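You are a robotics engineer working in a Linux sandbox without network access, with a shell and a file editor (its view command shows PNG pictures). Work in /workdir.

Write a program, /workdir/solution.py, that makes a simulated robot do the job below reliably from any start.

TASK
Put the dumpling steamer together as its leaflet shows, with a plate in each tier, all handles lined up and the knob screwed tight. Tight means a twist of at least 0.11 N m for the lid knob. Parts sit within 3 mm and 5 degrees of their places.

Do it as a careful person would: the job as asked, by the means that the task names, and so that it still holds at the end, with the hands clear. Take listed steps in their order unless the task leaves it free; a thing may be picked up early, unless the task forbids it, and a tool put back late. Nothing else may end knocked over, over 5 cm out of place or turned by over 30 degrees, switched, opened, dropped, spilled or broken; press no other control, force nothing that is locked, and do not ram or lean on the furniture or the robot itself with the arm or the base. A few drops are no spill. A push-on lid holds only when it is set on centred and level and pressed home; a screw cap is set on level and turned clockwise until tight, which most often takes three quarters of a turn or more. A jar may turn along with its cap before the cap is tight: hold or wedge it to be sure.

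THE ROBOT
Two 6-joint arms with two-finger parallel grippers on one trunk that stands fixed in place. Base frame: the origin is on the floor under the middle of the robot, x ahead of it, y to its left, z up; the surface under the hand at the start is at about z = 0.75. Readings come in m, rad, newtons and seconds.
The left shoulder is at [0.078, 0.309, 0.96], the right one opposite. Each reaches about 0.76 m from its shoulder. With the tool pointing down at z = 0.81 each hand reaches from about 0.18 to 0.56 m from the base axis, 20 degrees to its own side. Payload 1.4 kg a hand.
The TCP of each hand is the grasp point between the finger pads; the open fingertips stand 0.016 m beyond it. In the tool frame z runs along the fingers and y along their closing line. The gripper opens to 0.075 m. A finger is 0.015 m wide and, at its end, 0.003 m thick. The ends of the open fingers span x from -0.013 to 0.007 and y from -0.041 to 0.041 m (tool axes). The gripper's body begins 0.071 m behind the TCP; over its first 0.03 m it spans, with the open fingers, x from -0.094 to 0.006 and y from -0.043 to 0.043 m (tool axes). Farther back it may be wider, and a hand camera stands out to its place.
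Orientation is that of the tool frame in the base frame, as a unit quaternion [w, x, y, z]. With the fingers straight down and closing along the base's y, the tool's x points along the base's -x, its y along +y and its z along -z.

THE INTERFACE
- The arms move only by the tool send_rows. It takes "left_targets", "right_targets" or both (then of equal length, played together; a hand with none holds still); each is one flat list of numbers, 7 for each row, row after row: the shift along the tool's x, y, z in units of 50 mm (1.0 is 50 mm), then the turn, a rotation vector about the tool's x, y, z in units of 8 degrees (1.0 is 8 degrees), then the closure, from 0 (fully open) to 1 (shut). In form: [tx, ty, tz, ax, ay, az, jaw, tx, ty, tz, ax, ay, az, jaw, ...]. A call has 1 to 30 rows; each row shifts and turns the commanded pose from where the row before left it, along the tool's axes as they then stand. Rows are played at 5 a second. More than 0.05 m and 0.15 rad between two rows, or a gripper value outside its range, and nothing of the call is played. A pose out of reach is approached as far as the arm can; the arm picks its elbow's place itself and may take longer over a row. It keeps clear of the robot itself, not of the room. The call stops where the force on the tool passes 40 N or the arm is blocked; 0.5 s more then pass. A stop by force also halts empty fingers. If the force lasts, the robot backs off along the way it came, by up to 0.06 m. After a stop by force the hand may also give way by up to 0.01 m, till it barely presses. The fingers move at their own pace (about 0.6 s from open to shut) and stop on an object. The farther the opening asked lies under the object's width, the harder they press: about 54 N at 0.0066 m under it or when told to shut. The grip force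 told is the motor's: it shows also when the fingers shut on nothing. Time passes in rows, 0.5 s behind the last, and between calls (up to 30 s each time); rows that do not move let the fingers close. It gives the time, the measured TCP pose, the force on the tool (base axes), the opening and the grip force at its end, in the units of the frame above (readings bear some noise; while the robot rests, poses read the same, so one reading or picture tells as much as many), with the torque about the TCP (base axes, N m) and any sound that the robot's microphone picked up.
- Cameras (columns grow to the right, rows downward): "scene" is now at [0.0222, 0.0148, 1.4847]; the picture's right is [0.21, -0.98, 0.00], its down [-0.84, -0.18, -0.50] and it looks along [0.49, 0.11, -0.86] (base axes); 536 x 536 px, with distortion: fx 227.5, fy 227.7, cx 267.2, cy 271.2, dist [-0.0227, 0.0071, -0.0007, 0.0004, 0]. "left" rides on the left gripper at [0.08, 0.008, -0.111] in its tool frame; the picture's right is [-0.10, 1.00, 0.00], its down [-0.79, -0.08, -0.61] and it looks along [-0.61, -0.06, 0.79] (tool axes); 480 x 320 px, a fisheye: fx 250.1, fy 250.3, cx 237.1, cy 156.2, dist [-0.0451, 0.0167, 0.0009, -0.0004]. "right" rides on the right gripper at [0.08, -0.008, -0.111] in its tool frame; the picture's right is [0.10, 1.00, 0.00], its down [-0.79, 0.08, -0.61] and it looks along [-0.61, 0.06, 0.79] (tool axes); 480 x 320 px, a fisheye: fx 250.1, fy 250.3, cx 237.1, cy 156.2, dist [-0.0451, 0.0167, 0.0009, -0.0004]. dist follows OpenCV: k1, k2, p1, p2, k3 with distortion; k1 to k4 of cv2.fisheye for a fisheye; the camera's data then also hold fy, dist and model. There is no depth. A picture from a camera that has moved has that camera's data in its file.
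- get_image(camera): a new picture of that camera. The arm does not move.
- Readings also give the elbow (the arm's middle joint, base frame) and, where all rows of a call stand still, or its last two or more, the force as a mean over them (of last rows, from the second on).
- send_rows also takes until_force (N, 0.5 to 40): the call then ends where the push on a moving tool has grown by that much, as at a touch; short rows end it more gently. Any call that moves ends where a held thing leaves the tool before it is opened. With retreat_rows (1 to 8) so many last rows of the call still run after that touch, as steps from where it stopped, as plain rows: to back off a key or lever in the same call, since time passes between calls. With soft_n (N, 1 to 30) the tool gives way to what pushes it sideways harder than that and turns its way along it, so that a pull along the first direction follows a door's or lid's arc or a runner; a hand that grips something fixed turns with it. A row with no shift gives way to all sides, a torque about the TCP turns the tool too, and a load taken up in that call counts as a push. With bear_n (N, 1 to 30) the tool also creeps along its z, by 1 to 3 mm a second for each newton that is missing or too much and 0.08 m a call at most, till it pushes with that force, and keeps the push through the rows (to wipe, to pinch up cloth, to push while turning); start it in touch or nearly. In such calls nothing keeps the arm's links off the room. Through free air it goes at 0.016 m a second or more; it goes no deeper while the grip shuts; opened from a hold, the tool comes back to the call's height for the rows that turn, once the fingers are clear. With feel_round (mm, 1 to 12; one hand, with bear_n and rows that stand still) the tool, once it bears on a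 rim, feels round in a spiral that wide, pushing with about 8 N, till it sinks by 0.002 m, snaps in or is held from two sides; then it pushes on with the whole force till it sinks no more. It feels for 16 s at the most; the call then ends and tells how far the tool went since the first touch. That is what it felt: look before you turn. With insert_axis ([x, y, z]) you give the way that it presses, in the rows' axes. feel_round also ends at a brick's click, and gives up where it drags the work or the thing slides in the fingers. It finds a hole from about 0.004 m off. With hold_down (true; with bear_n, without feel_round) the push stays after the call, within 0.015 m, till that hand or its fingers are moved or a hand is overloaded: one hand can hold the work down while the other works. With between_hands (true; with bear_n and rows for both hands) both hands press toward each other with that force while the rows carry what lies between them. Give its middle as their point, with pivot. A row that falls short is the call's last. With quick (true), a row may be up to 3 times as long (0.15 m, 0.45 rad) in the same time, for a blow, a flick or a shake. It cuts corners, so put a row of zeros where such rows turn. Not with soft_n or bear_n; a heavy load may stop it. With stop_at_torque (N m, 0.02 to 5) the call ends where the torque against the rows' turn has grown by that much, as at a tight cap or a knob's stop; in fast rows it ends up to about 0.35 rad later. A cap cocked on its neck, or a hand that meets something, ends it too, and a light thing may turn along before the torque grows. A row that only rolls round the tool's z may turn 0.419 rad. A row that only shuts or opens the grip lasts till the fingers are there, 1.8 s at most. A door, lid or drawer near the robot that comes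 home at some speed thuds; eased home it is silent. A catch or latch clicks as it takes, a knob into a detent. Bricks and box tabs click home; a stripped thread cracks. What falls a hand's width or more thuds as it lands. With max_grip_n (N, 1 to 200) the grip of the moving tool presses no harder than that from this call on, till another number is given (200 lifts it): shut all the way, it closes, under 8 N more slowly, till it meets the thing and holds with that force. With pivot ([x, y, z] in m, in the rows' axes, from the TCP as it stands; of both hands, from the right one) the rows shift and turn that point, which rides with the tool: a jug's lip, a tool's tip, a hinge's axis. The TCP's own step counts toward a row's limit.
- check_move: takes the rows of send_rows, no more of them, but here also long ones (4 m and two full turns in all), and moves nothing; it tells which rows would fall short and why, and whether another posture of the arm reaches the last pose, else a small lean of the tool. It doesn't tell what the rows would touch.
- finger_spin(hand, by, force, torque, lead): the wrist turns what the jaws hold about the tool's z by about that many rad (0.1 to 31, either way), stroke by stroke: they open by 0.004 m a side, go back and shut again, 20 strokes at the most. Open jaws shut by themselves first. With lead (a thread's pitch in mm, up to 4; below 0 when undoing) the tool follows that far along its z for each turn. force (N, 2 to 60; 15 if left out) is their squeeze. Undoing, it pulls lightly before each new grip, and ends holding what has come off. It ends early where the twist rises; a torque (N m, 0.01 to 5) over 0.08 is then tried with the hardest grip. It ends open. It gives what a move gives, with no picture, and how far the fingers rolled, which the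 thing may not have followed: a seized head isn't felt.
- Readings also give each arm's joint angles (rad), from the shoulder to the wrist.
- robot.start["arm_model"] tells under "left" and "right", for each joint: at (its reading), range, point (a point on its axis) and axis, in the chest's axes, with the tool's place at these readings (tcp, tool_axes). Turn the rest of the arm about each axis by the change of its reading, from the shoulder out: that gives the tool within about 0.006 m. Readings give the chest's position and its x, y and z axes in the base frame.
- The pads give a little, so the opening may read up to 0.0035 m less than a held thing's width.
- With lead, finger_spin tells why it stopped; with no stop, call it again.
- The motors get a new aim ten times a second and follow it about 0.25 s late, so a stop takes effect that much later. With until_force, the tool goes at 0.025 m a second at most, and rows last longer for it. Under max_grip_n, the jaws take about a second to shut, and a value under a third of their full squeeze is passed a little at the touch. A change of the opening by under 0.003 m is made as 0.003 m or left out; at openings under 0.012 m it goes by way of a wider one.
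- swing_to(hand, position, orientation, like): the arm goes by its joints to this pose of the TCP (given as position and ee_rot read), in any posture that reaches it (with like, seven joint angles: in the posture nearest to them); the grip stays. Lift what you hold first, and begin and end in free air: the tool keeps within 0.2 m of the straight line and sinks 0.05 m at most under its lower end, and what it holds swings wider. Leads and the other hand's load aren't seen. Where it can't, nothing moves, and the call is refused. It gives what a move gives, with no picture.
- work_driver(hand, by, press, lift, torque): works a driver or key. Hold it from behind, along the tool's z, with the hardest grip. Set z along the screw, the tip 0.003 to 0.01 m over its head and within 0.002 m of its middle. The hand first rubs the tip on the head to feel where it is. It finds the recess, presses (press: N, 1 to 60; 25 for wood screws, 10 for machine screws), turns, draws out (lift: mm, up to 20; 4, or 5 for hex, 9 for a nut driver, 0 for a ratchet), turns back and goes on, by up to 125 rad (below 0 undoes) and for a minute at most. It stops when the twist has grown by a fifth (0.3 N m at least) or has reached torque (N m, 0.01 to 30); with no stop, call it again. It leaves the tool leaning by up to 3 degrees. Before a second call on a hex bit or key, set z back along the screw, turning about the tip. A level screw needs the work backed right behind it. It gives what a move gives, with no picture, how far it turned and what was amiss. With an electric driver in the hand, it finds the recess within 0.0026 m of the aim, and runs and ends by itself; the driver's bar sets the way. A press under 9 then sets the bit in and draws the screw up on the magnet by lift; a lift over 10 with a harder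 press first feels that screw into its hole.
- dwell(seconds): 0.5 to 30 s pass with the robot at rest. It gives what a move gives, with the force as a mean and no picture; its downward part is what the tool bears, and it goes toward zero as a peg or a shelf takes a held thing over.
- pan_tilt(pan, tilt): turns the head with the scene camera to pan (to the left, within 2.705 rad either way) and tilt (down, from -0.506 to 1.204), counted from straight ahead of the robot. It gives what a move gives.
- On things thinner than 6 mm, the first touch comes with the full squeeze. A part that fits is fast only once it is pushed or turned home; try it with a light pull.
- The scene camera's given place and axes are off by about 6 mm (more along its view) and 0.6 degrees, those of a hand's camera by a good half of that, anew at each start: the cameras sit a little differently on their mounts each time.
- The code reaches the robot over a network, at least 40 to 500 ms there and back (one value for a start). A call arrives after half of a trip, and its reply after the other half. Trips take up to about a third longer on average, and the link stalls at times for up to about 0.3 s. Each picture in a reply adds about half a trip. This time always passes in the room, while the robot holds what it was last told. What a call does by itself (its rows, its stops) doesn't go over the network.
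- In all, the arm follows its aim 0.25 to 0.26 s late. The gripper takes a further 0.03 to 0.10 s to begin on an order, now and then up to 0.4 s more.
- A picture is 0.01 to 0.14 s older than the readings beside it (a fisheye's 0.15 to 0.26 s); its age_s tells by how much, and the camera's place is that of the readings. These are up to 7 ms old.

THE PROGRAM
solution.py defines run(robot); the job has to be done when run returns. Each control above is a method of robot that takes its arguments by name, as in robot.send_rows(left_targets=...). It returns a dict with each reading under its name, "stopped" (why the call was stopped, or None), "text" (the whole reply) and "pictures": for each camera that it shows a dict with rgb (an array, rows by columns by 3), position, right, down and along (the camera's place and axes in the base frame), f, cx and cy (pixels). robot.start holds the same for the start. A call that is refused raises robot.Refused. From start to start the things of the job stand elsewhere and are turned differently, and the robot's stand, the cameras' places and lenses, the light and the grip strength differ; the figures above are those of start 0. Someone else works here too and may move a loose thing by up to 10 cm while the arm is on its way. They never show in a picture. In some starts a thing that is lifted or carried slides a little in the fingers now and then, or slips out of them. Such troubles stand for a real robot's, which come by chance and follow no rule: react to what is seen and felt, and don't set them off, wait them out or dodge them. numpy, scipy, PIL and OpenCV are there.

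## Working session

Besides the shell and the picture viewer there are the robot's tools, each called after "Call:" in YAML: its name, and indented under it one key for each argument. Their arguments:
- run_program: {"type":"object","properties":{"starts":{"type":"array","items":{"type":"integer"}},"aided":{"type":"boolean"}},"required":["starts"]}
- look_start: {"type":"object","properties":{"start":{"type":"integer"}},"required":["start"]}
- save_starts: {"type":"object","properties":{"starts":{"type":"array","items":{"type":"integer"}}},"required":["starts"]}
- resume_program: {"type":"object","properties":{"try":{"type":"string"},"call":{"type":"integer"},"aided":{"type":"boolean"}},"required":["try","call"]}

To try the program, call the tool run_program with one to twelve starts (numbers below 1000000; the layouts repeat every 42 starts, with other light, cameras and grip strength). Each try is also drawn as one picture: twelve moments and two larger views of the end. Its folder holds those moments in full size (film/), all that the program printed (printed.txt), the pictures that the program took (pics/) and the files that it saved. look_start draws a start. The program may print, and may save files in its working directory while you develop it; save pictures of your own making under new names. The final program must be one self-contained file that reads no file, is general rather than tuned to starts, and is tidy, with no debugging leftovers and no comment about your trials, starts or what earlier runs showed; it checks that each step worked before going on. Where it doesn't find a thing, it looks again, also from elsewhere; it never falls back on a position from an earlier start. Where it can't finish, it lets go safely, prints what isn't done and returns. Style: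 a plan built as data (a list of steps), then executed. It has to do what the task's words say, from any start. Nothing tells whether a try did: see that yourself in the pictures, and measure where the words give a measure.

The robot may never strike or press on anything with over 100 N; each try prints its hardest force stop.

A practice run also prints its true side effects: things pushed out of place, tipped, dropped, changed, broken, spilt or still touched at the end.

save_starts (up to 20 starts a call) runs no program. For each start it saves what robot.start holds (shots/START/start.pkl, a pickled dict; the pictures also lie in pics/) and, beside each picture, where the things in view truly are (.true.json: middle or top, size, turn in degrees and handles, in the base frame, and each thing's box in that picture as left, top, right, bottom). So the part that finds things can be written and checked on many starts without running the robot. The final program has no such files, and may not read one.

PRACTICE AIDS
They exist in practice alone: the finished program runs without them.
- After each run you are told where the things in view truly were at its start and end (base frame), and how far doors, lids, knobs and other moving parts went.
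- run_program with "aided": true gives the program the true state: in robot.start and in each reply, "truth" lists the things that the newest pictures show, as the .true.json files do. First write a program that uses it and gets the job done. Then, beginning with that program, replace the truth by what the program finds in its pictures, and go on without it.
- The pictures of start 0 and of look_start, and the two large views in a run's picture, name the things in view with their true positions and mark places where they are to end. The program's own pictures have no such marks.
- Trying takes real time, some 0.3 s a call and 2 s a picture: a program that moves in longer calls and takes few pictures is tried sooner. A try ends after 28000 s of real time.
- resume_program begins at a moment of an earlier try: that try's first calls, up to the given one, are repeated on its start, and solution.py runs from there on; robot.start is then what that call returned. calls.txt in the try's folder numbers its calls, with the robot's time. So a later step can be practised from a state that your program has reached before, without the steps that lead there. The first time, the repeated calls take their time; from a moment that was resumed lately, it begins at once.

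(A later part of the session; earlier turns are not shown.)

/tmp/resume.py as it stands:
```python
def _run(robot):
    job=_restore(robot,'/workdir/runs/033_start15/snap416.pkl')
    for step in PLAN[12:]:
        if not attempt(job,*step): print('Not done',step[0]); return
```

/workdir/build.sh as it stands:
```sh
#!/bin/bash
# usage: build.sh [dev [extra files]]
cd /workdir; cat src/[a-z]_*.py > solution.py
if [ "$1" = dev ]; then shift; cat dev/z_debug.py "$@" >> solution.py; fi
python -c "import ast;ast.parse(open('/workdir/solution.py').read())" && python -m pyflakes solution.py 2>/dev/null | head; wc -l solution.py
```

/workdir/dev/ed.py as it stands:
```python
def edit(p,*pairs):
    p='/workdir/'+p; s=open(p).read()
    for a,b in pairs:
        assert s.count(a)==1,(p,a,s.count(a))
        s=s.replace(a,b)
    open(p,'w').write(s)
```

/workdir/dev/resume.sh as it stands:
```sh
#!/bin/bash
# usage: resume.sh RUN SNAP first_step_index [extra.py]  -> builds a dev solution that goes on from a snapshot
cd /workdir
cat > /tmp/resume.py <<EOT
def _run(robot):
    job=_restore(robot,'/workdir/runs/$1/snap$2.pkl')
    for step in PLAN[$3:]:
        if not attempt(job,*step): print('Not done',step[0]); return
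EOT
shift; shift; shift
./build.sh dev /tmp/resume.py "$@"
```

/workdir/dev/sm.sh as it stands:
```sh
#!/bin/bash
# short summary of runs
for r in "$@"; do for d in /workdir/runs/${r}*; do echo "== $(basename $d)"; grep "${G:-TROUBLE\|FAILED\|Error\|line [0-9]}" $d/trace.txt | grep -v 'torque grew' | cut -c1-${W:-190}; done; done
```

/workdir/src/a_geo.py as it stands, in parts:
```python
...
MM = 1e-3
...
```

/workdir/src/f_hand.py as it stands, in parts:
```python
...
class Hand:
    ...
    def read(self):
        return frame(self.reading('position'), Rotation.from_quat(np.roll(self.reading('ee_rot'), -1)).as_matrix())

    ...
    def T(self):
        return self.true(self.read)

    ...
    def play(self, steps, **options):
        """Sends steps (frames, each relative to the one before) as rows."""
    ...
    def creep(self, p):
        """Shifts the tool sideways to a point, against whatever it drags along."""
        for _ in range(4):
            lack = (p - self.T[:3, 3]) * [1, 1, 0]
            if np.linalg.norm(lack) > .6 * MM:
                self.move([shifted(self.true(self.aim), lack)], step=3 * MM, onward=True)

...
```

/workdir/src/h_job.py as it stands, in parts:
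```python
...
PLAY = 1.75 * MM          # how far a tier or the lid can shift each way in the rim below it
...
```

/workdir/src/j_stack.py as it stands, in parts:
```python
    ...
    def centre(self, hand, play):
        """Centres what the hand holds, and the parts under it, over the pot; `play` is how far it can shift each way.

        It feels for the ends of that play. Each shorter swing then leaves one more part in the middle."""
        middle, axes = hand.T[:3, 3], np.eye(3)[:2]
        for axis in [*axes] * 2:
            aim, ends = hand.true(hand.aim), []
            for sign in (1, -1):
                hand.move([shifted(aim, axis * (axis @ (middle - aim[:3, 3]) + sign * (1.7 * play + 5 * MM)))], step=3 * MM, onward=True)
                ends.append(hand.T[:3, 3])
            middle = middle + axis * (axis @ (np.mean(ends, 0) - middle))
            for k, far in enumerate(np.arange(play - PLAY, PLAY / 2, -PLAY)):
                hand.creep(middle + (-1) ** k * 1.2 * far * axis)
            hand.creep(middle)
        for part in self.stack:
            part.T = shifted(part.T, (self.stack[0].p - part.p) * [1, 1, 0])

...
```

```bash
cd /workdir && grep EXP runs/035*/trace.txt | cut -c18-220
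```

```text
 6 [1.6 0.8 0.4] [ 0.1  0.7 -0.0] [-4.5  0.7 -0.1] t(0,0) t(1,-1) t(2,-2) l(4,-2) k(4,-2) pot [0.528, 0.164] [1, 1] [0.959, 0.981]
 12 [4.2 1.0 0.0] [ 0.1  1.4 -0.0] [-6.0  1.4  0.4] t(1,0) t(3,-1) t(4,-2) l(6,-2) k(7,-2) pot [0.528, 0.164] [1, 1] [0.959, 0.981]
 16 [5.1 1.2 0.5] [ 0.1  1.9 -0.2] [-5.9  0.6 -0.3] t(1,-1) t(3,-1) t(5,-2) l(7,-2) k(7,-2) pot [0.528, 0.164] [1, 1] [0.959, 0.981]
 20 [8.5 0.8 0.3] [ 0.3  2.0 -0.2] [-7.7  0.1 -0.5] t(1,-1) t(4,-1) t(6,-2) l(9,-3) k(9,-3) pot [0.529, 0.164] [1, 1] [0.959, 0.981]
 12 [4.6 0.5 0.1] [ 0.2  1.3 -0.3] [ 0.8 -0.6  2.2] t(1,-1) t(3,-1) t(5,-2) l(7,-2) k(7,-2) pot [0.528, 0.164] [0, 0] [0.958, 0.981]
 0 [ 2.1 -0.8  0.6] [-0.2 -0.5 -0.1] [ 3.9 -1.7  2.7] t(1,-1) t(3,-1) t(5,-2) l(6,-2) k(6,-2) pot [0.528, 0.164] [0, 0] [0.958, 0.98]
 -6 [-1.8 -0.1  0.5] [-0.3 -1.0  0.1] [-3.9  1.9  0.0] t(1,-1) t(3,-1) t(5,-2) l(3,-1) k(3,-1) pot [0.528, 0.164] [0, 0] [0.958, 0.98]
 -12 [-6.4 -0.3  1.1] [-0.2 -1.3  0.3] [3.3 0.5 1.1] t(1,-1) t(3,-1) t(1,-1) l(-1,-1) k(-1,-1) pot [0.528, 0.164] [0, 0] [0.959, 0.981]
 -16 [-7.7  0.2  1.8] [-0.4 -1.9  0.1] [ 5.8 -0.8  1.1] t(1,-1) t(2,-1) t(0,-1) l(-2,0) k(-2,0) pot [0.528, 0.164] [1, 1] [0.959, 0.981]
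 -20 [-11.3  -0.5   2.2] [-0.2 -2.1  0.3] [ 3.8 -0.6  0.7] t(1,-1) t(-1,-1) t(-3,-1) l(-5,-1) k(-6,-1) pot [0.528, 0.164] [1, 1] [0.959, 0.981]
 -24 [-12.5  -0.5   3.2] [-0.3 -2.7  0.3] [ 5.1 -0.4 -0.5] t(1,-1) t(-1,-1) t(-3,-1) l(-6,0) k(-6,-1) pot [0.528, 0.164] [2, 2] [0.96, 0.982]
 -12 [-9.4  1.1  0.7] [ 0.0 -0.8  0.3] [-3.0  0.6 -0.5] t(0,-1) t(-1,-1) t(-3,-1) l(-5,-1) k(-5,-1) pot [0.528, 0.164] [1, 1] [0.959, 0.981]
 0 [-3.6  0.8  0.3] [ 0.1  0.6 -0.1] [-4.1  0.9 -1.6] t(0,-1) t(-1,-1) t(-3,-1) l(-1,-2) k(-1,-2) pot [0.528, 0.164] [1, 1] [0.959, 0.981]
 6 [0.2 0.4 0.4] [ 0.2  1.2 -0.1] [-3.9  1.0  0.8] t(1,-1) t(-1,-1) t(0,-2) l(2,-3) k(3,-3) pot [0.528, 0.164] [1, 1] [0.959, 0.981]
 12 [3.1 0.5 1.0] [ 0.2  1.7 -0.2] [-6.6  0.4 -0.6] t(1,-1) t(1,-1) t(3,-2) l(5,-3) k(6,-3) pot [0.528, 0.164] [1, 1] [0.96, 0.982]
 16 [5.3 0.4 1.3] [ 0.2  2.0 -0.3] [-0.7 -1.2  1.8] t(1,-1) t(3,-2) t(4,-3) l(7,-3) k(7,-3) pot [0.528, 0.164] [2, 2] [0.96, 0.982]
 20 [7.8 0.6 1.3] [ 0.2  2.4 -0.3] [-6.0  0.7 -1.1] t(1,-1) t(3,-2) t(5,-3) l(8,-3) k(9,-3) pot [0.529, 0.164] [2, 2] [0.96, 0.982]
 12 [ 4.4 -0.5  1.0] [-0.0  1.4 -0.3] [ 2.0 -0.7  2.4] t(1,-1) t(3,-2) t(5,-3) l(7,-3) k(7,-3) pot [0.528, 0.164] [1, 1] [0.959, 0.981]
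 0 [ 1.0 -0.8  0.5] [-0.1  0.0 -0.1] [ 4.3 -0.3  1.6] t(1,-1) t(3,-2) t(5,-3) l(5,-2) k(5,-2) pot [0.528, 0.164] [0, 0] [0.958, 0.98]
 -6 [-2.2 -0.6  1.7] [-0.2 -0.9 -0.1] [ 4.9 -0.2  0.9] t(1,-1) t(3,-2) t(5,-2) l(3,-1) k(2,-1) pot [0.528, 0.164] [1, 1] [0.959, 0.981]
 -12 [-6.5 -0.2  2.0] [-0.1 -1.3  0.1] [ 5.1 -0.2  1.3] t(1,-1) t(3,-2) t(1,-1) l(-1,-1) k(-2,-1) pot [0.528, 0.164] [1, 1] [0.959, 0.981]
 -16 [-9.0 -0.3  2.7] [-0.2 -1.6  0.0] [4.4 0.3 1.0] t(1,-1) t(1,-1) t(-1,-1) l(-3,-1) k(-4,-1) pot [0.528, 0.164] [1, 2] [0.96, 0.982]
 -20 [-11.8  -0.6   3.3] [-0.2 -2.0  0.2] [ 5.4 -0.7  0.7] t(1,-1) t(-1,-1) t(-3,-1) l(-5,-1) k(-6,-1) pot [0.528, 0.164] [2, 2] [0.96, 0.982]
 -24 [-13.1  -0.7   4.0] [-0.2 -2.6  0.2] [ 5.4 -0.6  0.0] t(0,-1) t(-2,-1) t(-4,-1) l(-6,-1) k(-7,-1) pot [0.528, 0.164] [3, 3] [0.961, 0.983]
 -12 [-10.4   0.9   0.7] [ 0.2 -0.6  0.1] [-6.7  2.2 -5.8] t(0,-1) t(-2,-1) t(-4,-1) l(-6,-1) k(-6,-1) pot [0.528, 0.164] [1, 1] [0.959, 0.981]
 0 [-5.2  0.4  0.6] [ 0.2  0.7 -0.1] [-4.5  0.9 -0.6] t(0,-1) t(-2,-1) t(-4,-1) l(-2,-3) k(-2,-3) pot [0.528, 0.164] [1, 1] [0.959, 0.981]
 6 [-1.1  0.1  1.2] [ 0.3  1.3 -0.1] [-4.5  0.8 -3.0] t(0,-1) t(-2,-1) t(-1,-2) l(1,-3) k(2,-3) pot [0.528, 0.164] [1, 1] [0.96, 0.982]
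 12 [2.1 0.1 1.8] [ 0.3  2.0 -0.2] [-4.7  0.5 -2.0] t(0,-1) t(0,-2) t(1,-3) l(4,-3) k(4,-3) pot [0.528, 0.164] [2, 2] [0.96, 0.982]
 16 [4.7 0.2 1.7] [ 0.3  2.1 -0.4] [-4.5  0.2  0.7] t(0,-1) t(2,-2) t(4,-3) l(6,-3) k(6,-3) pot [0.528, 0.164] [2, 2] [0.96, 0.982]
 20 [5.9 0.2 2.0] [ 0.3  2.6 -0.3] [-5.7  1.3 -0.6] t(1,-1) t(2,-2) t(4,-3) l(7,-3) k(8,-3) pot [0.528, 0.164] [2, 2] [0.961, 0.983]
 12 [ 4.5 -0.6  1.8] [ 0.1  1.7 -0.2] [ 2.9 -1.4  1.8] t(1,-1) t(2,-2) t(4,-3) l(6,-3) k(7,-3) pot [0.528, 0.164] [1, 1] [0.96, 0.982]
 0 [-0.5 -0.5  0.8] [ 0.1  0.5 -0.1] [ 4.0 -0.6  0.8] t(1,-1) t(2,-2) t(4,-3) l(3,-2) k(3,-2) pot [0.528, 0.164] [0, 0] [0.958, 0.98]
 -6 [-4.0 -0.3  1.4] [ 0.0 -0.1 -0.1] [ 4.7 -1.1  1.7] t(1,-1) t(2,-2) t(2,-2) l(0,-1) k(0,-1) pot [0.528, 0.164] [0, 0] [0.959, 0.981]
 -12 [-7.4  0.1  2.0] [-0.0 -0.7  0.1] [ 5.2 -0.7  0.6] t(1,-1) t(2,-2) t(0,-1) l(-2,-1) k(-3,-1) pot [0.528, 0.164] [1, 1] [0.959, 0.982]
 -16 [-11.1  -0.1   2.9] [ 0.1 -1.0  0.1] [4.9 0.1 0.3] t(0,-1) t(-2,-1) t(-3,-1) l(-6,-1) k(-6,-1) pot [0.528, 0.164] [1, 1] [0.96, 0.982]
 -20 [-12.5   0.0   3.9] [-0.0 -1.6 -0.0] [ 5.7 -1.5  0.4] t(0,-1) t(-2,-1) t(-4,-1) l(-7,0) k(-7,0) pot [0.528, 0.164] [2, 2] [0.961, 0.983]
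 -24 [-14.2  -0.1   5.2] [ 0.0 -2.2  0.3] [ 4.3 -0.6  1.7] t(-1,-1) t(-3,-1) t(-5,-1) l(-7,0) k(-9,0) pot [0.528, 0.164] [3, 3] [0.962, 0.984]
 -12 [-11.2   0.9   1.4] [0.5 0.1 0.0] [-2.6  0.1 -1.8] t(-1,-1) t(-3,-1) t(-5,-1) l(-7,-1) k(-7,-1) pot [0.528, 0.164] [1, 1] [0.959, 0.981]
 0 [-6.2  0.4  0.6] [ 0.5  1.5 -0.1] [-4.0  0.0 -2.3] t(-1,-1) t(-3,-1) t(-5,-1) l(-3,-2) k(-3,-2) pot [0.528, 0.164] [1, 1] [0.959, 0.981]
```

```bash
cd /workdir && cat > /tmp/st.py <<'E'
import re,glob,numpy as np
E=[];T=[]
for f in sorted(glob.glob('runs/02[7-9]*/trace.txt')+glob.glob('runs/03*/trace.txt')):
    prev=''
    L=open(f).read().split('\n')
    for i,l in enumerate(L):
        if 'STACK est' in l and ' l(' in l and any('read_stack<inspect' in x for x in L[i-4:i]):
            a,b=l.split('TRUE')
            g=lambda s:[[float(x) for x in m] for m in re.findall(r'[tl]\((-?[\d.]+),(-?[\d.]+);',s)]
            e,t=g(a),g(b)
            if len(e)==len(t)==4: E.append(e);T.append(t)
E=np.array(E);T=np.array(T);print(len(E))
for k in range(4):
    for ax in (0,1):
        e,t=E[:,k,ax],T[:,k,ax]; s,o=np.polyfit(e,t,1)
        print(k,'xy'[ax],'true sd %.1f mean %.1f | err mean %.1f sd %.1f | slope %.2f off %.1f resid %.1f'%(t.std(),t.mean(),(e-t).mean(),(e-t).std(),s,o,(t-s*e-o).std()))
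E
python /tmp/st.py
```

```text
48
0 x true sd 0.6 mean 0.8 | err mean -0.3 sd 0.6 | slope 0.83 off 0.4 resid 0.6
0 y true sd 0.9 mean -0.1 | err mean 0.5 sd 1.2 | slope -0.09 off -0.1 resid 0.9
1 x true sd 1.2 mean 1.4 | err mean -0.0 sd 0.9 | slope 0.79 off 0.3 resid 0.9
1 y true sd 1.5 mean -0.5 | err mean 0.7 sd 1.4 | slope 0.63 off -0.6 resid 1.3
2 x true sd 1.6 mean 1.7 | err mean -0.1 sd 1.2 | slope 0.74 off 0.5 resid 1.2
2 y true sd 1.7 mean -0.4 | err mean 0.8 sd 1.8 | slope 0.43 off -0.5 resid 1.6
3 x true sd 1.8 mean 2.3 | err mean 0.0 sd 2.2 | slope 0.31 off 1.6 resid 1.7
3 y true sd 1.9 mean -0.7 | err mean 1.1 sd 1.7 | slope 0.89 off -1.1 resid 1.7
```

```bash
cd /workdir && python - <<'E'
exec(open('dev/ed.py').read())
edit('src/j_stack.py',("middle = middle + axis * (axis @ (np.mean(ends, 0) - middle))","middle = middle + 1.6 * axis * (axis @ (np.mean(ends, 0) - middle))"),
("It feels for the ends of that play. Each","It feels for the ends of that play, which give a little. Each"))
E
dev/resume.sh 034_start15 619 15
```

```text
2154 solution.py
```

Call:
resume_program:
  try: "034_start15"
  call: 619
  aided: true

```text
start 15: the program ran to its end; ended at 1197 s after 94 calls; force stops 0; side effects: none; picture: runs/036_start15/film.png
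truly, at the start (base frame, m): steamer pot middle [0.527, 0.165, 0.785], turned -88.0 degrees; steamer tier middle [0.415, 0.39, 0.784], turned -62.0 degrees; perforated plate middle [0.391, -0.108, 0.77], turned -90.0 degrees; steamer tier middle [0.585, 0.39, 0.784], turned -62.0 degrees; perforated plate middle [0.628, -0.278, 0.77], turned 39.0 degrees; steamer tier middle [0.415, 0.58, 0.784], turned -62.0 degrees; perforated plate middle [0.419, -0.293, 0.77], turned 23.0 degrees; steamer lid middle [0.585, 0.58, 0.78], turned -62.0 degrees; lid knob middle [0.351, 0.11, 0.762], turned -14.0 degrees; tier board middle [0.5, 0.485, 0.754], turned -90.0 degrees; plate board middle [0.52, -0.15, 0.754], turned -93.0 degrees
truly, at the end (base frame, m): steamer pot middle [0.528, 0.164, 0.785], turned -88.0 degrees; steamer tier middle [0.527, 0.163, 0.836], turned -89.0 degrees; perforated plate middle [0.528, 0.164, 0.836], turned -88.0 degrees; steamer tier middle [0.526, 0.163, 0.92], turned -89.0 degrees; steamer tier middle [0.527, 0.161, 0.878], turned -89.0 degrees; steamer lid middle [0.527, 0.164, 0.958], turned -90.0 degrees; lid knob middle [0.527, 0.164, 0.98], turned -12.0 degrees; plate board middle [0.52, -0.15, 0.754], turned -93.0 degrees; tier board middle [0.5, 0.485, 0.754], turned -90.0 degrees
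time 1196.5 calls 713 pics 6 cpu 10
```

```bash
cd /workdir && G="CENTRE\|CREEP\|TROUBLE" W=230 dev/sm.sh 036; ./build.sh dev
```

```text
== 036_start15
1092.5 c641   CREEP [533.9 163.3] [533.7 163.3] t(-1,-1) p(0,0) t(1,-2) t(3,-3) l(5,-4) k(5,-4) pot [0.528, 0.164]
1096.7 c644   CREEP [523.4 163.3] [523.9 163.4] t(-1,-1) p(0,0) t(1,-2) t(-1,-2) l(-3,-1) k(-3,-1) pot [0.528, 0.164]
1101.1 c648   CREEP [529.7 163.3] [529.0 162.6] t(-1,-1) p(0,0) t(1,-2) t(-1,-2) l(1,-3) k(1,-3) pot [0.528, 0.164]
1105.2 c652   CREEP [527.6 163.3] [527.4 162.7] t(-1,-1) p(0,0) t(1,-2) t(-1,-2) l(0,-2) k(0,-2) pot [0.528, 0.164]
1115.8 c658   CREEP [527.6 168.9] [527.3 168.7] t(-1,-1) p(0,0) t(0,-3) t(-1,-2) l(-1,0) k(-1,0) pot [0.528, 0.164]
1120.9 c662   CREEP [527.6 158.4] [527.5 159.3] t(-1,-1) p(0,0) t(0,-3) t(-1,-2) l(0,-4) k(0,-4) pot [0.528, 0.164]
1125.1 c666   CREEP [527.6 164.7] [527.9 164.3] t(-1,-1) p(0,0) t(0,-3) t(-1,-2) l(0,-3) k(0,-3) pot [0.528, 0.164]
1129.1 c670   CREEP [527.6 162.6] [527.2 162.1] t(-1,-1) p(0,0) t(0,-3) t(-1,-2) l(-1,-3) k(0,-3) pot [0.528, 0.164]
1139.8 c676   CREEP [532.7 162.6] [531.1 162.4] t(-1,-1) p(0,0) t(-2,-2) t(0,-3) l(2,-4) k(2,-4) pot [0.528, 0.164]
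1144.8 c680   CREEP [522.2 162.6] [522.3 162.6] t(-1,-1) p(0,0) t(-2,-2) t(-3,-3) l(-5,-2) k(-5,-2) pot [0.528, 0.164]
1149.4 c684   CREEP [528.5 162.6] [527.5 163.5] t(-1,-1) p(0,0) t(-2,-2) t(-3,-3) l(-1,-3) k(-1,-3) pot [0.528, 0.164]
1153.5 c688   CREEP [526.4 162.6] [527.3 163.3] t(-1,-1) p(0,0) t(-2,-2) t(-3,-3) l(-1,-3) k(-1,-3) pot [0.528, 0.164]
1164.5 c694   CREEP [526.4 170.8] [526.4 170.1] t(-1,-1) p(0,0) t(-1,-3) t(-2,-1) l(-2,1) k(-2,2) pot [0.528, 0.164]
1169.3 c698   CREEP [526.4 160.3] [526.1 160.9] t(-1,-1) p(0,0) t(-1,-3) t(-2,-1) l(-1,-3) k(-1,-3) pot [0.528, 0.164]
1173.6 c702   CREEP [526.4 166.6] [526.9 167.8] t(-1,-1) p(0,0) t(-1,-3) t(-2,-1) l(-1,0) k(-1,0) pot [0.528, 0.164]
1175.8 c704   CREEP [526.4 164.5] [526.1 164.7] t(-1,-1) p(0,0) t(-1,-3) t(-2,-1) l(-1,0) k(-1,0) pot [0.528, 0.164]
1175.8 c704 CENTRE t(1,-1) p(2,0) t(3,-2) t(3,-3) l(3,-4) k(3,-4) pot [0.528, 0.164] -> t(-1,-1) p(0,0) t(-1,-3) t(-2,-1) l(-1,0) k(-1,0) pot [0.528, 0.164] | t(-1,-1;-1) t(-1,-3;-1) t(-2,-1;-1) l(-1,0;-2) k(-1,0;76) pot [0.528, 0
2150 solution.py
```

```bash
cd /workdir && python - <<'E'
exec(open('dev/ed.py').read())
edit('src/j_stack.py',("""np.arange(play - PLAY, PLAY / 2, -PLAY)):
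                hand.creep(middle + (-1) ** k * 1.2 * far * axis)""","""np.arange(play - PLAY, -PLAY / 2, -PLAY)):
                hand.creep(middle + (-1) ** k * (1.2 * far + 1 * MM) * axis)"""))
E
./build.sh dev
```

```text
2150 solution.py
```

Call:
run_program:
  starts: [36,22,29,32,7,18]
  aided: true

```text
start 36: the program ran to its end; ended at 1360 s after 838 calls; force stops 1, the hardest at 40 N; side effects: none; picture: runs/037_start36/film.png
truly, at the start (base frame, m): steamer pot middle [0.525, 0.168, 0.785], turned -90.0 degrees; steamer tier middle [0.415, 0.39, 0.784], turned -62.0 degrees; perforated plate middle [0.43, -0.034, 0.77], turned 75.0 degrees; steamer tier middle [0.585, 0.39, 0.784], turned -62.0 degrees; perforated plate middle [0.655, -0.054, 0.77], turned -47.0 degrees; steamer tier middle [0.415, 0.58, 0.784], turned -62.0 degrees; perforated plate middle [0.362, -0.231, 0.77], turned 17.0 degrees; steamer lid middle [0.585, 0.58, 0.78], turned -62.0 degrees; lid knob middle [0.505, -0.223, 0.77], turned -102.0 degrees; plate board middle [0.494, -0.127, 0.754], turned -96.0 degrees; tier board middle [0.5, 0.485, 0.754], turned -90.0 degrees
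truly, at the end (base frame, m): steamer pot middle [0.531, 0.166, 0.785], turned -91.0 degrees; steamer tier middle [0.533, 0.167, 0.836], turned -92.0 degrees; steamer tier middle [0.534, 0.169, 0.92], turned -94.0 degrees; steamer tier middle [0.534, 0.168, 0.878], turned -93.0 degrees; steamer lid middle [0.535, 0.17, 0.958], turned -93.0 degrees; lid knob middle [0.535, 0.17, 0.98], turned -103.0 degrees; plate board middle [0.494, -0.127, 0.754], turned -96.0 degrees; tier board middle [0.5, 0.485, 0.754], turned -90.0 degrees
first tier on the pot: the tier does not sit in its place
lid: the left hand stopped in row 5 (left hand): the held thing left the tool; the commanded pose is now the measured one
screw the knob tight: the left hand stopped in row 25 (left hand): the force on the tool passed its limit at 40 N (the readings are from after the stop); the commanded pose is now the measured one
time 1359.8 calls 838 pics 155 cpu 132

start 22: the program ran to its end; ended at 458 s after 274 calls; force stops 0; side effects: none; picture: runs/037_start22/film.png
truly, at the start (base frame, m): steamer pot middle [0.525, 0.068, 0.785], turned -90.0 degrees; steamer tier middle [0.44, 0.31, 0.784], turned -64.0 degrees; perforated plate middle [0.401, -0.137, 0.77], turned -121.0 degrees; steamer tier middle [0.61, 0.304, 0.784], turned -64.0 degrees; perforated plate middle [0.589, -0.163, 0.77], turned -94.0 degrees; steamer tier middle [0.447, 0.5, 0.784], turned -64.0 degrees; perforated plate middle [0.405, -0.378, 0.77], turned -111.0 degrees; steamer lid middle [0.617, 0.494, 0.78], turned -64.0 degrees; lid knob middle [0.585, -0.338, 0.77], turned 89.0 degrees; plate board middle [0.502, -0.24, 0.754], turned -94.0 degrees; tier board middle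 [0.529, 0.402, 0.754], turned -92.0 degrees
truly, at the end (base frame, m): steamer pot middle [0.529, 0.069, 0.785], turned -90.0 degrees; steamer tier middle [0.529, 0.066, 0.878], turned -89.0 degrees; perforated plate middle [0.401, -0.137, 0.77], turned -121.0 degrees; steamer tier middle [0.61, 0.304, 0.784], turned -64.0 degrees; perforated plate middle [0.528, 0.067, 0.836], turned -95.0 degrees; steamer tier middle [0.528, 0.068, 0.836], turned -89.0 degrees; perforated plate middle [0.405, -0.378, 0.77], turned -111.0 degrees; steamer lid middle [0.617, 0.494, 0.78], turned -64.0 degrees; lid knob middle [0.585, -0.338, 0.77], turned 89.0 degrees; plate board middle [0.502, -0.24, 0.754], turned -94.0 degrees
plate in the first tier: the right camera does not find the plate
second tier: the tier does not sit in its place
second tier: the tier does not sit in its place
second tier: the tier does not sit in its place
second tier: the tier does not sit in its place
second tier: the tier does not sit in its place
Not done: second tier; line up its handles; plate in the second tier; third tier; line up its handles; plate in the third tier; lid; line up its handles; knob on the stud; screw the knob tight; straighten the stack; hands clear
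time 458.4 calls 274 pics 75 cpu 61

start 29: the program ran to its end; ended at 1223 s after 726 calls; force stops 0; side effects: st knob on the floor; picture: runs/037_start29/film.png
truly, at the start (base frame, m): steamer pot middle [0.52, 0.114, 0.785], turned -93.0 degrees; steamer tier middle [0.415, 0.34, 0.784], turned -62.0 degrees; perforated plate middle [0.38, -0.136, 0.77], turned -14.0 degrees; steamer tier middle [0.585, 0.34, 0.784], turned -62.0 degrees; perforated plate middle [0.621, -0.117, 0.77], turned -140.0 degrees; steamer tier middle [0.415, 0.53, 0.784], turned -62.0 degrees; perforated plate middle [0.379, -0.345, 0.77], turned 111.0 degrees; steamer lid middle [0.585, 0.53, 0.78], turned -62.0 degrees; lid knob middle [0.518, -0.266, 0.77], turned -43.0 degrees; plate board middle [0.499, -0.197, 0.754], turned -87.0 degrees; tier board middle [0.5, 0.435, 0.754], turned -90.0 degrees
truly, at the end (base frame, m): steamer pot middle [0.52, 0.116, 0.785], turned -93.0 degrees; steamer tier middle [0.52, 0.115, 0.836], turned -93.0 degrees; steamer tier middle [0.52, 0.116, 0.878], turned -93.0 degrees; steamer tier middle [0.52, 0.114, 0.92], turned -93.0 degrees; steamer lid middle [0.52, 0.114, 0.958], turned -93.0 degrees; lid knob middle [0.251, 1.875, 0.014], turned -77.0 degrees; plate board middle [0.499, -0.197, 0.754], turned -87.0 degrees; tier board middle [0.5, 0.435, 0.754], turned -90.0 degrees
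second tier: the tier does not sit in its place
knob on the stud: the knob does not go onto the stud
screw the knob tight: the left camera does not find the knob
screw the knob tight: the left camera does not find the knob
screw the knob tight: the left camera does not find the knob
screw the knob tight: the left camera does not find the knob
screw the knob tight: the left camera does not find the knob
Not done: screw the knob tight; straighten the stack; hands clear
time 1222.7 calls 726 pics 157 cpu 164

start 32: the program ran to its end; ended at 858 s after 478 calls; force stops 0; side effects: none; picture: runs/037_start32/film.png
truly, at the start (base frame, m): steamer pot middle [0.425, 0.118, 0.785], turned -90.0 degrees; steamer tier middle [0.315, 0.34, 0.784], turned -62.0 degrees; perforated plate middle [0.285, -0.101, 0.77], turned 118.0 degrees; steamer tier middle [0.485, 0.34, 0.784], turned -62.0 degrees; perforated plate middle [0.475, -0.092, 0.77], turned 114.0 degrees; steamer tier middle [0.293, 0.586, 0.784], turned 28.0 degrees; perforated plate middle [0.44, -0.293, 0.77], turned 61.0 degrees; steamer lid middle [0.528, 0.585, 0.779], turned -85.0 degrees; lid knob middle [0.576, 0.105, 0.762], turned -56.0 degrees; tier board middle [0.4, 0.435, 0.754], turned -90.0 degrees; plate board middle [0.405, -0.192, 0.754], turned -89.0 degrees
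truly, at the end (base frame, m): steamer pot middle [0.424, 0.119, 0.785], turned -90.0 degrees; steamer tier middle [0.425, 0.119, 0.878], turned -88.0 degrees; steamer tier middle [0.423, 0.118, 0.92], turned -87.0 degrees; steamer tier middle [0.425, 0.117, 0.836], turned 90.0 degrees; steamer lid middle [0.425, 0.118, 0.958], turned -87.0 degrees; lid knob middle [0.576, 0.105, 0.762], turned -56.0 degrees; plate board middle [0.405, -0.192, 0.754], turned -89.0 degrees; tier board middle [0.4, 0.435, 0.754], turned -90.0 degrees
plate in the first tier: the plate does not sit in its place
third tier: the tier does not lie as expected
plate in the third tier: the left hand has no free way
knob on the stud: no knob is within reach
knob on the stud: no knob is within reach
knob on the stud: no knob is within reach
knob on the stud: no knob is within reach
knob on the stud: no knob is within reach
Not done: knob on the stud; screw the knob tight; straighten the stack; hands clear
time 858.2 calls 478 pics 94 cpu 149

start 7: the program ran to its end; ended at 1375 s after 724 calls; force stops 0; side effects: none; picture: runs/037_start7/film.png
truly, at the start (base frame, m): steamer pot middle [0.456, 0.108, 0.785], turned -81.0 degrees; steamer tier middle [0.365, 0.34, 0.784], turned -62.0 degrees; perforated plate middle [0.353, -0.109, 0.77], turned -171.0 degrees; steamer tier middle [0.535, 0.34, 0.784], turned -62.0 degrees; perforated plate middle [0.596, -0.125, 0.77], turned 100.0 degrees; steamer tier middle [0.365, 0.53, 0.784], turned -62.0 degrees; perforated plate middle [0.379, -0.287, 0.77], turned 85.0 degrees; steamer lid middle [0.605, 0.6, 0.777], turned 140.0 degrees; lid knob middle [0.275, -0.216, 0.762], turned -78.0 degrees; tier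 board middle [0.45, 0.435, 0.754], turned -90.0 degrees; plate board middle [0.447, -0.193, 0.754], turned -91.0 degrees
truly, at the end (base frame, m): steamer pot middle [0.46, 0.11, 0.785], turned -79.0 degrees; steamer tier middle [0.46, 0.108, 0.836], turned -78.0 degrees; steamer tier middle [0.459, 0.109, 0.878], turned -80.0 degrees; steamer tier middle [0.46, 0.108, 0.92], turned -80.0 degrees; steamer lid middle [0.46, 0.109, 0.958], turned 100.0 degrees; lid knob middle [0.46, 0.109, 0.98], turned -8.0 degrees; plate board middle [0.447, -0.193, 0.754], turned -91.0 degrees; tier board middle [0.45, 0.435, 0.754], turned -90.0 degrees
knob on the stud: the left hand does not get there
time 1374.5 calls 724 pics 128 cpu 129

start 18: the program ran to its end; ended at 1306 s after 692 calls; force stops 0; side effects: none; picture: runs/037_start18/film.png
truly, at the start (base frame, m): steamer pot middle [0.419, 0.153, 0.785], turned -93.0 degrees; steamer tier middle [0.315, 0.39, 0.784], turned -62.0 degrees; perforated plate middle [0.282, -0.054, 0.77], turned -11.0 degrees; steamer tier middle [0.485, 0.39, 0.784], turned -62.0 degrees; perforated plate middle [0.583, -0.117, 0.769], turned -1.0 degrees; steamer tier middle [0.315, 0.58, 0.784], turned -62.0 degrees; perforated plate middle [0.302, -0.278, 0.77], turned 4.0 degrees; steamer lid middle [0.544, 0.647, 0.778], turned 12.0 degrees; lid knob middle [0.273, 0.15, 0.762], turned 84.0 degrees; plate board middle [0.412, -0.128, 0.754], turned -88.0 degrees; tier board middle [0.4, 0.485, 0.754], turned -90.0 degrees
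truly, at the end (base frame, m): steamer pot middle [0.421, 0.154, 0.785], turned -92.0 degrees; steamer tier middle [0.424, 0.152, 0.878], turned -91.0 degrees; steamer tier middle [0.424, 0.152, 0.92], turned -93.0 degrees; steamer tier middle [0.422, 0.153, 0.836], turned -91.0 degrees; steamer lid middle [0.424, 0.152, 0.958], turned -92.0 degrees; lid knob middle [0.424, 0.152, 0.98], turned 41.0 degrees; tier board middle [0.4, 0.485, 0.754], turned -90.0 degrees; plate board middle [0.412, -0.128, 0.754], turned -88.0 degrees
second tier: the tier does not sit in its place
time 1305.6 calls 692 pics 122 cpu 114
```

```bash
cd /workdir && G="misfit\|TROUBLE" W=210 dev/sm.sh 037_start22 037_start36 037_start29 037_start18 037_start32
```

```text
== 037_start22
  87.3 c45     misfit accept<add 1.0 -0.5 0.6 TRUE tier-pot [ 1.0  0.0 60.0] yaw 0 tilt 0 EST [ 1.2 -0.3 59.5] yaw 0.0 tilt 0.6
 107.6 c54 TROUBLE the right camera does not find the plate look<pick<fetch
 220.1 c131     misfit accept<add 4.6 2.5 0.8 TRUE plate-tier [ 0.0  0.0 13.5] yaw -5 tilt 0 EST [ 3.9  2.6 15.5] yaw -89.9 tilt 0.8
 261.2 c155     misfit accept<add 4.7 6.4 1.2 TRUE tier-tier [ 2.0 -1.0 42.0] yaw 0 tilt 0 EST [ 1.8  4.4 48.4] yaw -0.0 tilt 1.2
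 261.2 c155 TROUBLE the tier does not sit in its place add<attempt<attempt
 276.6 c162     misfit accept<add 2.4 5.1 1.1 TRUE tier-tier [ 2.0 -1.0 42.0] yaw 0 tilt 0 EST [-1.2  1.5 47.1] yaw -1.2 tilt 1.1
 307.9 c184     misfit accept<add 4.5 6.9 1.7 TRUE tier-tier [ 1.0 -2.0 42.0] yaw 1 tilt 0 EST [ 1.6  4.1 48.9] yaw 0.6 tilt 1.7
 307.9 c184 TROUBLE the tier does not sit in its place add<attempt<attempt
 323.6 c191     misfit accept<add 3.5 5.9 1.5 TRUE tier-tier [ 1.0 -2.0 42.0] yaw 1 tilt 0 EST [-2.4  1.8 47.9] yaw -0.8 tilt 1.5
 354.5 c212     misfit accept<add 4.4 6.0 1.4 TRUE tier-tier [ 0.0 -2.0 42.0] yaw 0 tilt 0 EST [ 1.5  4.1 48.0] yaw 0.5 tilt 1.4
 354.5 c212 TROUBLE the tier does not sit in its place add<attempt<attempt
 370.0 c219     misfit accept<add 2.9 4.3 1.5 TRUE tier-tier [ 0.0 -2.0 42.0] yaw 0 tilt 0 EST [-1.8  1.3 46.3] yaw -0.5 tilt 1.5
 403.9 c243     misfit accept<add 4.3 5.9 1.5 TRUE tier-tier [ 1.0 -2.0 42.0] yaw 1 tilt 0 EST [ 1.8  4.0 47.9] yaw 0.7 tilt 1.5
 403.9 c243 TROUBLE the tier does not sit in its place add<attempt<attempt
 419.5 c250     misfit accept<add 2.4 4.1 1.3 TRUE tier-tier [ 1.0 -2.0 42.0] yaw 1 tilt 0 EST [-1.4  1.2 46.0] yaw -0.2 tilt 1.3
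 449.4 c271     misfit accept<add 4.2 5.7 1.4 TRUE tier-tier [ 1.0 -2.0 42.0] yaw 0 tilt 0 EST [ 1.8  3.8 47.7] yaw 0.4 tilt 1.4
 449.4 c271 TROUBLE the tier does not sit in its place add<attempt<attempt
== 037_start36
  73.3 c42     misfit accept<add 2.1 5.0 0.3 TRUE tier-pot [ 1.0 -1.0 60.0] yaw 0 tilt 0 EST [ 1.6  1.5 65.0] yaw 0.5 tilt 0.3
  73.3 c42 TROUBLE the tier does not sit in its place add<attempt<attempt
  88.5 c49     misfit accept<add 1.0 -0.5 0.7 TRUE tier-pot [ 1.0 -1.0 60.0] yaw 0 tilt 0 EST [ 1.2 -0.5 59.5] yaw 0.3 tilt 0.7
 191.1 c120     misfit accept<add 0.8 -0.2 0.7 TRUE plate-tier [ 2.0 -1.0 13.5] yaw -15 tilt 0 EST [ 0.4 -0.6 12.8] yaw 89.5 tilt 0.7
 229.9 c143     misfit accept<add 1.5 0.3 0.5 TRUE tier-tier [ 2.0  1.0 42.0] yaw 0 tilt 0 EST [ 1.2  0.6 42.3] yaw -0.3 tilt 0.5
 374.2 c246     misfit accept<add 1.7 -0.5 2.8 TRUE plate-tier [ 1.0  0.0 13.5] yaw -75 tilt 0 EST [ 1.4  0.2 12.5] yaw -89.8 tilt 2.8
 419.6 c275     misfit accept<add 2.4 1.0 1.0 TRUE tier-tier [ 2.0  0.0 42.0] yaw 0 tilt 0 EST [ 2.2 -1.3 43.0] yaw 0.4 tilt 1.0
 622.5 c416     misfit accept<add 1.3 0.3 2.9 TRUE plate-tier [-1.0 -2.0 13.5] yaw 45 tilt 0 EST [-1.6 -1.0 13.3] yaw 89.7 tilt 2.9
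 647.2 c434 TROUBLE the left hand stopped in row 5 (left hand): the held thing left the tool; the commanded pose is now the measured one play<move<pick
 686.3 c460     misfit accept<add 2.0 -2.2 1.6 TRUE lid-tier [ 2.0  1.0 42.0] yaw 0 tilt 0 EST [ 2.1  0.6 39.8] yaw 0.3 tilt 1.6
1121.1 c685 TROUBLE the left hand stopped in row 25 (left hand): the force on the tool passed its limit at 40 N (the readings are from after the stop); the commanded pose is now the measured one play<move<strok
== 037_start29
  91.0 c47     misfit accept<add 2.0 2.6 0.4 TRUE tier-pot [ 1.0  1.0 60.0] yaw -1 tilt 0 EST [ 1.2  1.6 62.6] yaw -0.2 tilt 0.4
 225.6 c137     misfit accept<add 6.0 0.5 4.2 TRUE plate-tier [-2.0  0.0 13.5] yaw -51 tilt 0 EST [ 4.6  5.2 13.4] yaw -89.1 tilt 4.2
 267.1 c160     misfit accept<add 1.8 3.7 0.3 TRUE tier-tier [ 2.0  0.0 42.0] yaw 0 tilt 0 EST [ 1.0  1.4 45.7] yaw 0.8 tilt 0.3
 267.1 c160 TROUBLE the tier does not sit in its place add<attempt<attempt
 282.6 c167     misfit accept<add 1.9 0.3 0.2 TRUE tier-tier [ 2.0  0.0 42.0] yaw 0 tilt 0 EST [ 1.7 -0.7 42.3] yaw 0.4 tilt 0.2
 429.1 c261     misfit accept<add 2.6 -0.3 0.9 TRUE plate-tier [ 0.0  0.0 13.5] yaw 35 tilt 0 EST [-1.9 -2.1 12.7] yaw -75.3 tilt 0.9
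 474.2 c287     misfit accept<add 2.2 -0.5 0.2 TRUE tier-tier [ 1.0 -1.0 42.0] yaw -1 tilt 0 EST [ 1.5 -1.6 41.5] yaw -0.5 tilt 0.2
 661.0 c402     misfit accept<add 2.6 0.4 1.1 TRUE plate-tier [-1.0 -1.0 13.5] yaw 77 tilt 0 EST [-2.8  0.6 13.4] yaw 89.5 tilt 1.1
 712.7 c433     misfit accept<add 1.0 -1.5 0.9 TRUE lid-tier [ 0.0  0.0 42.0] yaw 0 tilt 0 EST [ 1.3 -0.1 40.5] yaw -0.3 tilt 0.9
 891.1 c547 TROUBLE the knob does not go onto the stud mount_knob<attempt<attempt
1021.1 c624 TROUBLE the left camera does not find the knob look<read_knob<approach_knob
1074.1 c653 TROUBLE the left camera does not find the knob look<read_knob<approach_knob
1117.9 c675 TROUBLE the left camera does not find the knob look<read_knob<approach_knob
1165.9 c701 TROUBLE the left camera does not find the knob look<read_knob<approach_knob
1207.2 c720 TROUBLE the left camera does not find the knob look<read_knob<approach_knob
== 037_start18
  91.6 c46     misfit accept<add 0.5 2.1 0.1 TRUE tier-pot [-1.0  0.0 60.0] yaw 0 tilt 0 EST [-0.4 -0.0 62.1] yaw 0.6 tilt 0.1
 212.5 c121     misfit accept<add 4.7 2.1 4.5 TRUE plate-tier [ 1.0 -1.0 13.5] yaw -82 tilt 0 EST [ 3.5  4.3 15.1] yaw -89.6 tilt 4.5
 260.8 c150     misfit accept<add 4.8 4.9 1.3 TRUE tier-tier [ 0.0 -2.0 42.0] yaw 2 tilt 0 EST [ 1.9  4.9 46.8] yaw 1.2 tilt 1.3
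 260.8 c150 TROUBLE the tier does not sit in its place add<attempt<attempt
 276.2 c157     misfit accept<add 0.9 0.7 1.4 TRUE tier-tier [ 0.0 -2.0 42.0] yaw 2 tilt 0 EST [ 0.0 -0.4 42.7] yaw 0.4 tilt 1.4
 428.0 c255     misfit accept<add 3.0 0.4 0.7 TRUE plate-tier [ 1.0 -1.0 13.5] yaw -89 tilt 0 EST [-1.2 -3.0 13.4] yaw 88.4 tilt 0.7
 471.4 c278     misfit accept<add 1.2 0.6 1.4 TRUE tier-tier [ 0.0 -1.0 42.0] yaw 0 tilt 0 EST [-1.2  0.9 42.6] yaw -1.6 tilt 1.4
 648.3 c381     misfit accept<add 2.1 0.4 1.4 TRUE plate-tier [ 0.0 -2.0 13.5] yaw 78 tilt 0 EST [ 0.2  2.4 13.4] yaw 89.6 tilt 1.4
 698.5 c409     misfit accept<add 2.2 -1.0 0.7 TRUE lid-tier [ 2.0  0.0 42.0] yaw 1 tilt 0 EST [ 1.2 -2.0 41.0] yaw -0.4 tilt 0.7
== 037_start32
  93.7 c58     misfit accept<add 1.6 1.8 0.2 TRUE tier-pot [ 0.0 -1.0 60.0] yaw 0 tilt 0 EST [ 0.4 -1.6 61.8] yaw -0.7 tilt 0.2
 203.8 c135     misfit accept<add 4.4 2.3 2.5 TRUE plate-tier [ 1.0  0.0 13.5] yaw -32 tilt 0 EST [-3.8  2.9 15.3] yaw 90.0 tilt 2.5
 203.8 c135 TROUBLE the plate does not sit in its place add<attempt<attempt
 217.4 c142     misfit accept<add 5.8 1.0 0.8 TRUE plate-tier [ 1.0  0.0 13.5] yaw -32 tilt 0 EST [-1.3  5.8 14.0] yaw 90.0 tilt 0.8
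 259.4 c170     misfit accept<add 2.6 2.7 0.7 TRUE tier-tier [ 1.0 -1.0 42.0] yaw 0 tilt 0 EST [ 1.4  2.5 44.7] yaw 0.2 tilt 0.7
 395.6 c261     misfit accept<add 3.0 0.2 0.7 TRUE plate-tier [-1.0  2.0 13.5] yaw 28 tilt 0 EST [-1.3  2.9 13.2] yaw 89.6 tilt 0.7
 407.9 c266 TROUBLE the tier does not lie as expected pick<fetch<add
 456.3 c296     misfit accept<add 2.0 -0.9 0.2 TRUE tier-tier [ 2.0  0.0 42.0] yaw 0 tilt 0 EST [ 2.0 -0.2 41.1] yaw -0.1 tilt 0.2
 476.7 c303 TROUBLE the left hand has no free way travel<pick<fetch
 622.7 c403     misfit accept<add 3.4 0.7 0.9 TRUE plate-tier [ 0.0  0.0 13.5] yaw 23 tilt 0 EST [-3.6  0.4 13.7] yaw 89.4 tilt 0.9
 666.3 c430     misfit accept<add 1.9 0.2 0.5 TRUE lid-tier [ 2.0  0.0 42.0] yaw 0 tilt 0 EST [ 2.0 -0.6 42.2] yaw 0.6 tilt 0.5
 706.6 c442 TROUBLE no knob is within reach plan_transfer<fetch<mount_knob
 737.0 c448 TROUBLE no knob is within reach plan_transfer<fetch<mount_knob
 773.5 c457 TROUBLE no knob is within reach plan_transfer<fetch<mount_knob
 808.0 c466 TROUBLE no knob is within reach plan_transfer<fetch<mount_knob
 843.4 c475 TROUBLE no knob is within reach plan_transfer<fetch<mount_knob
```

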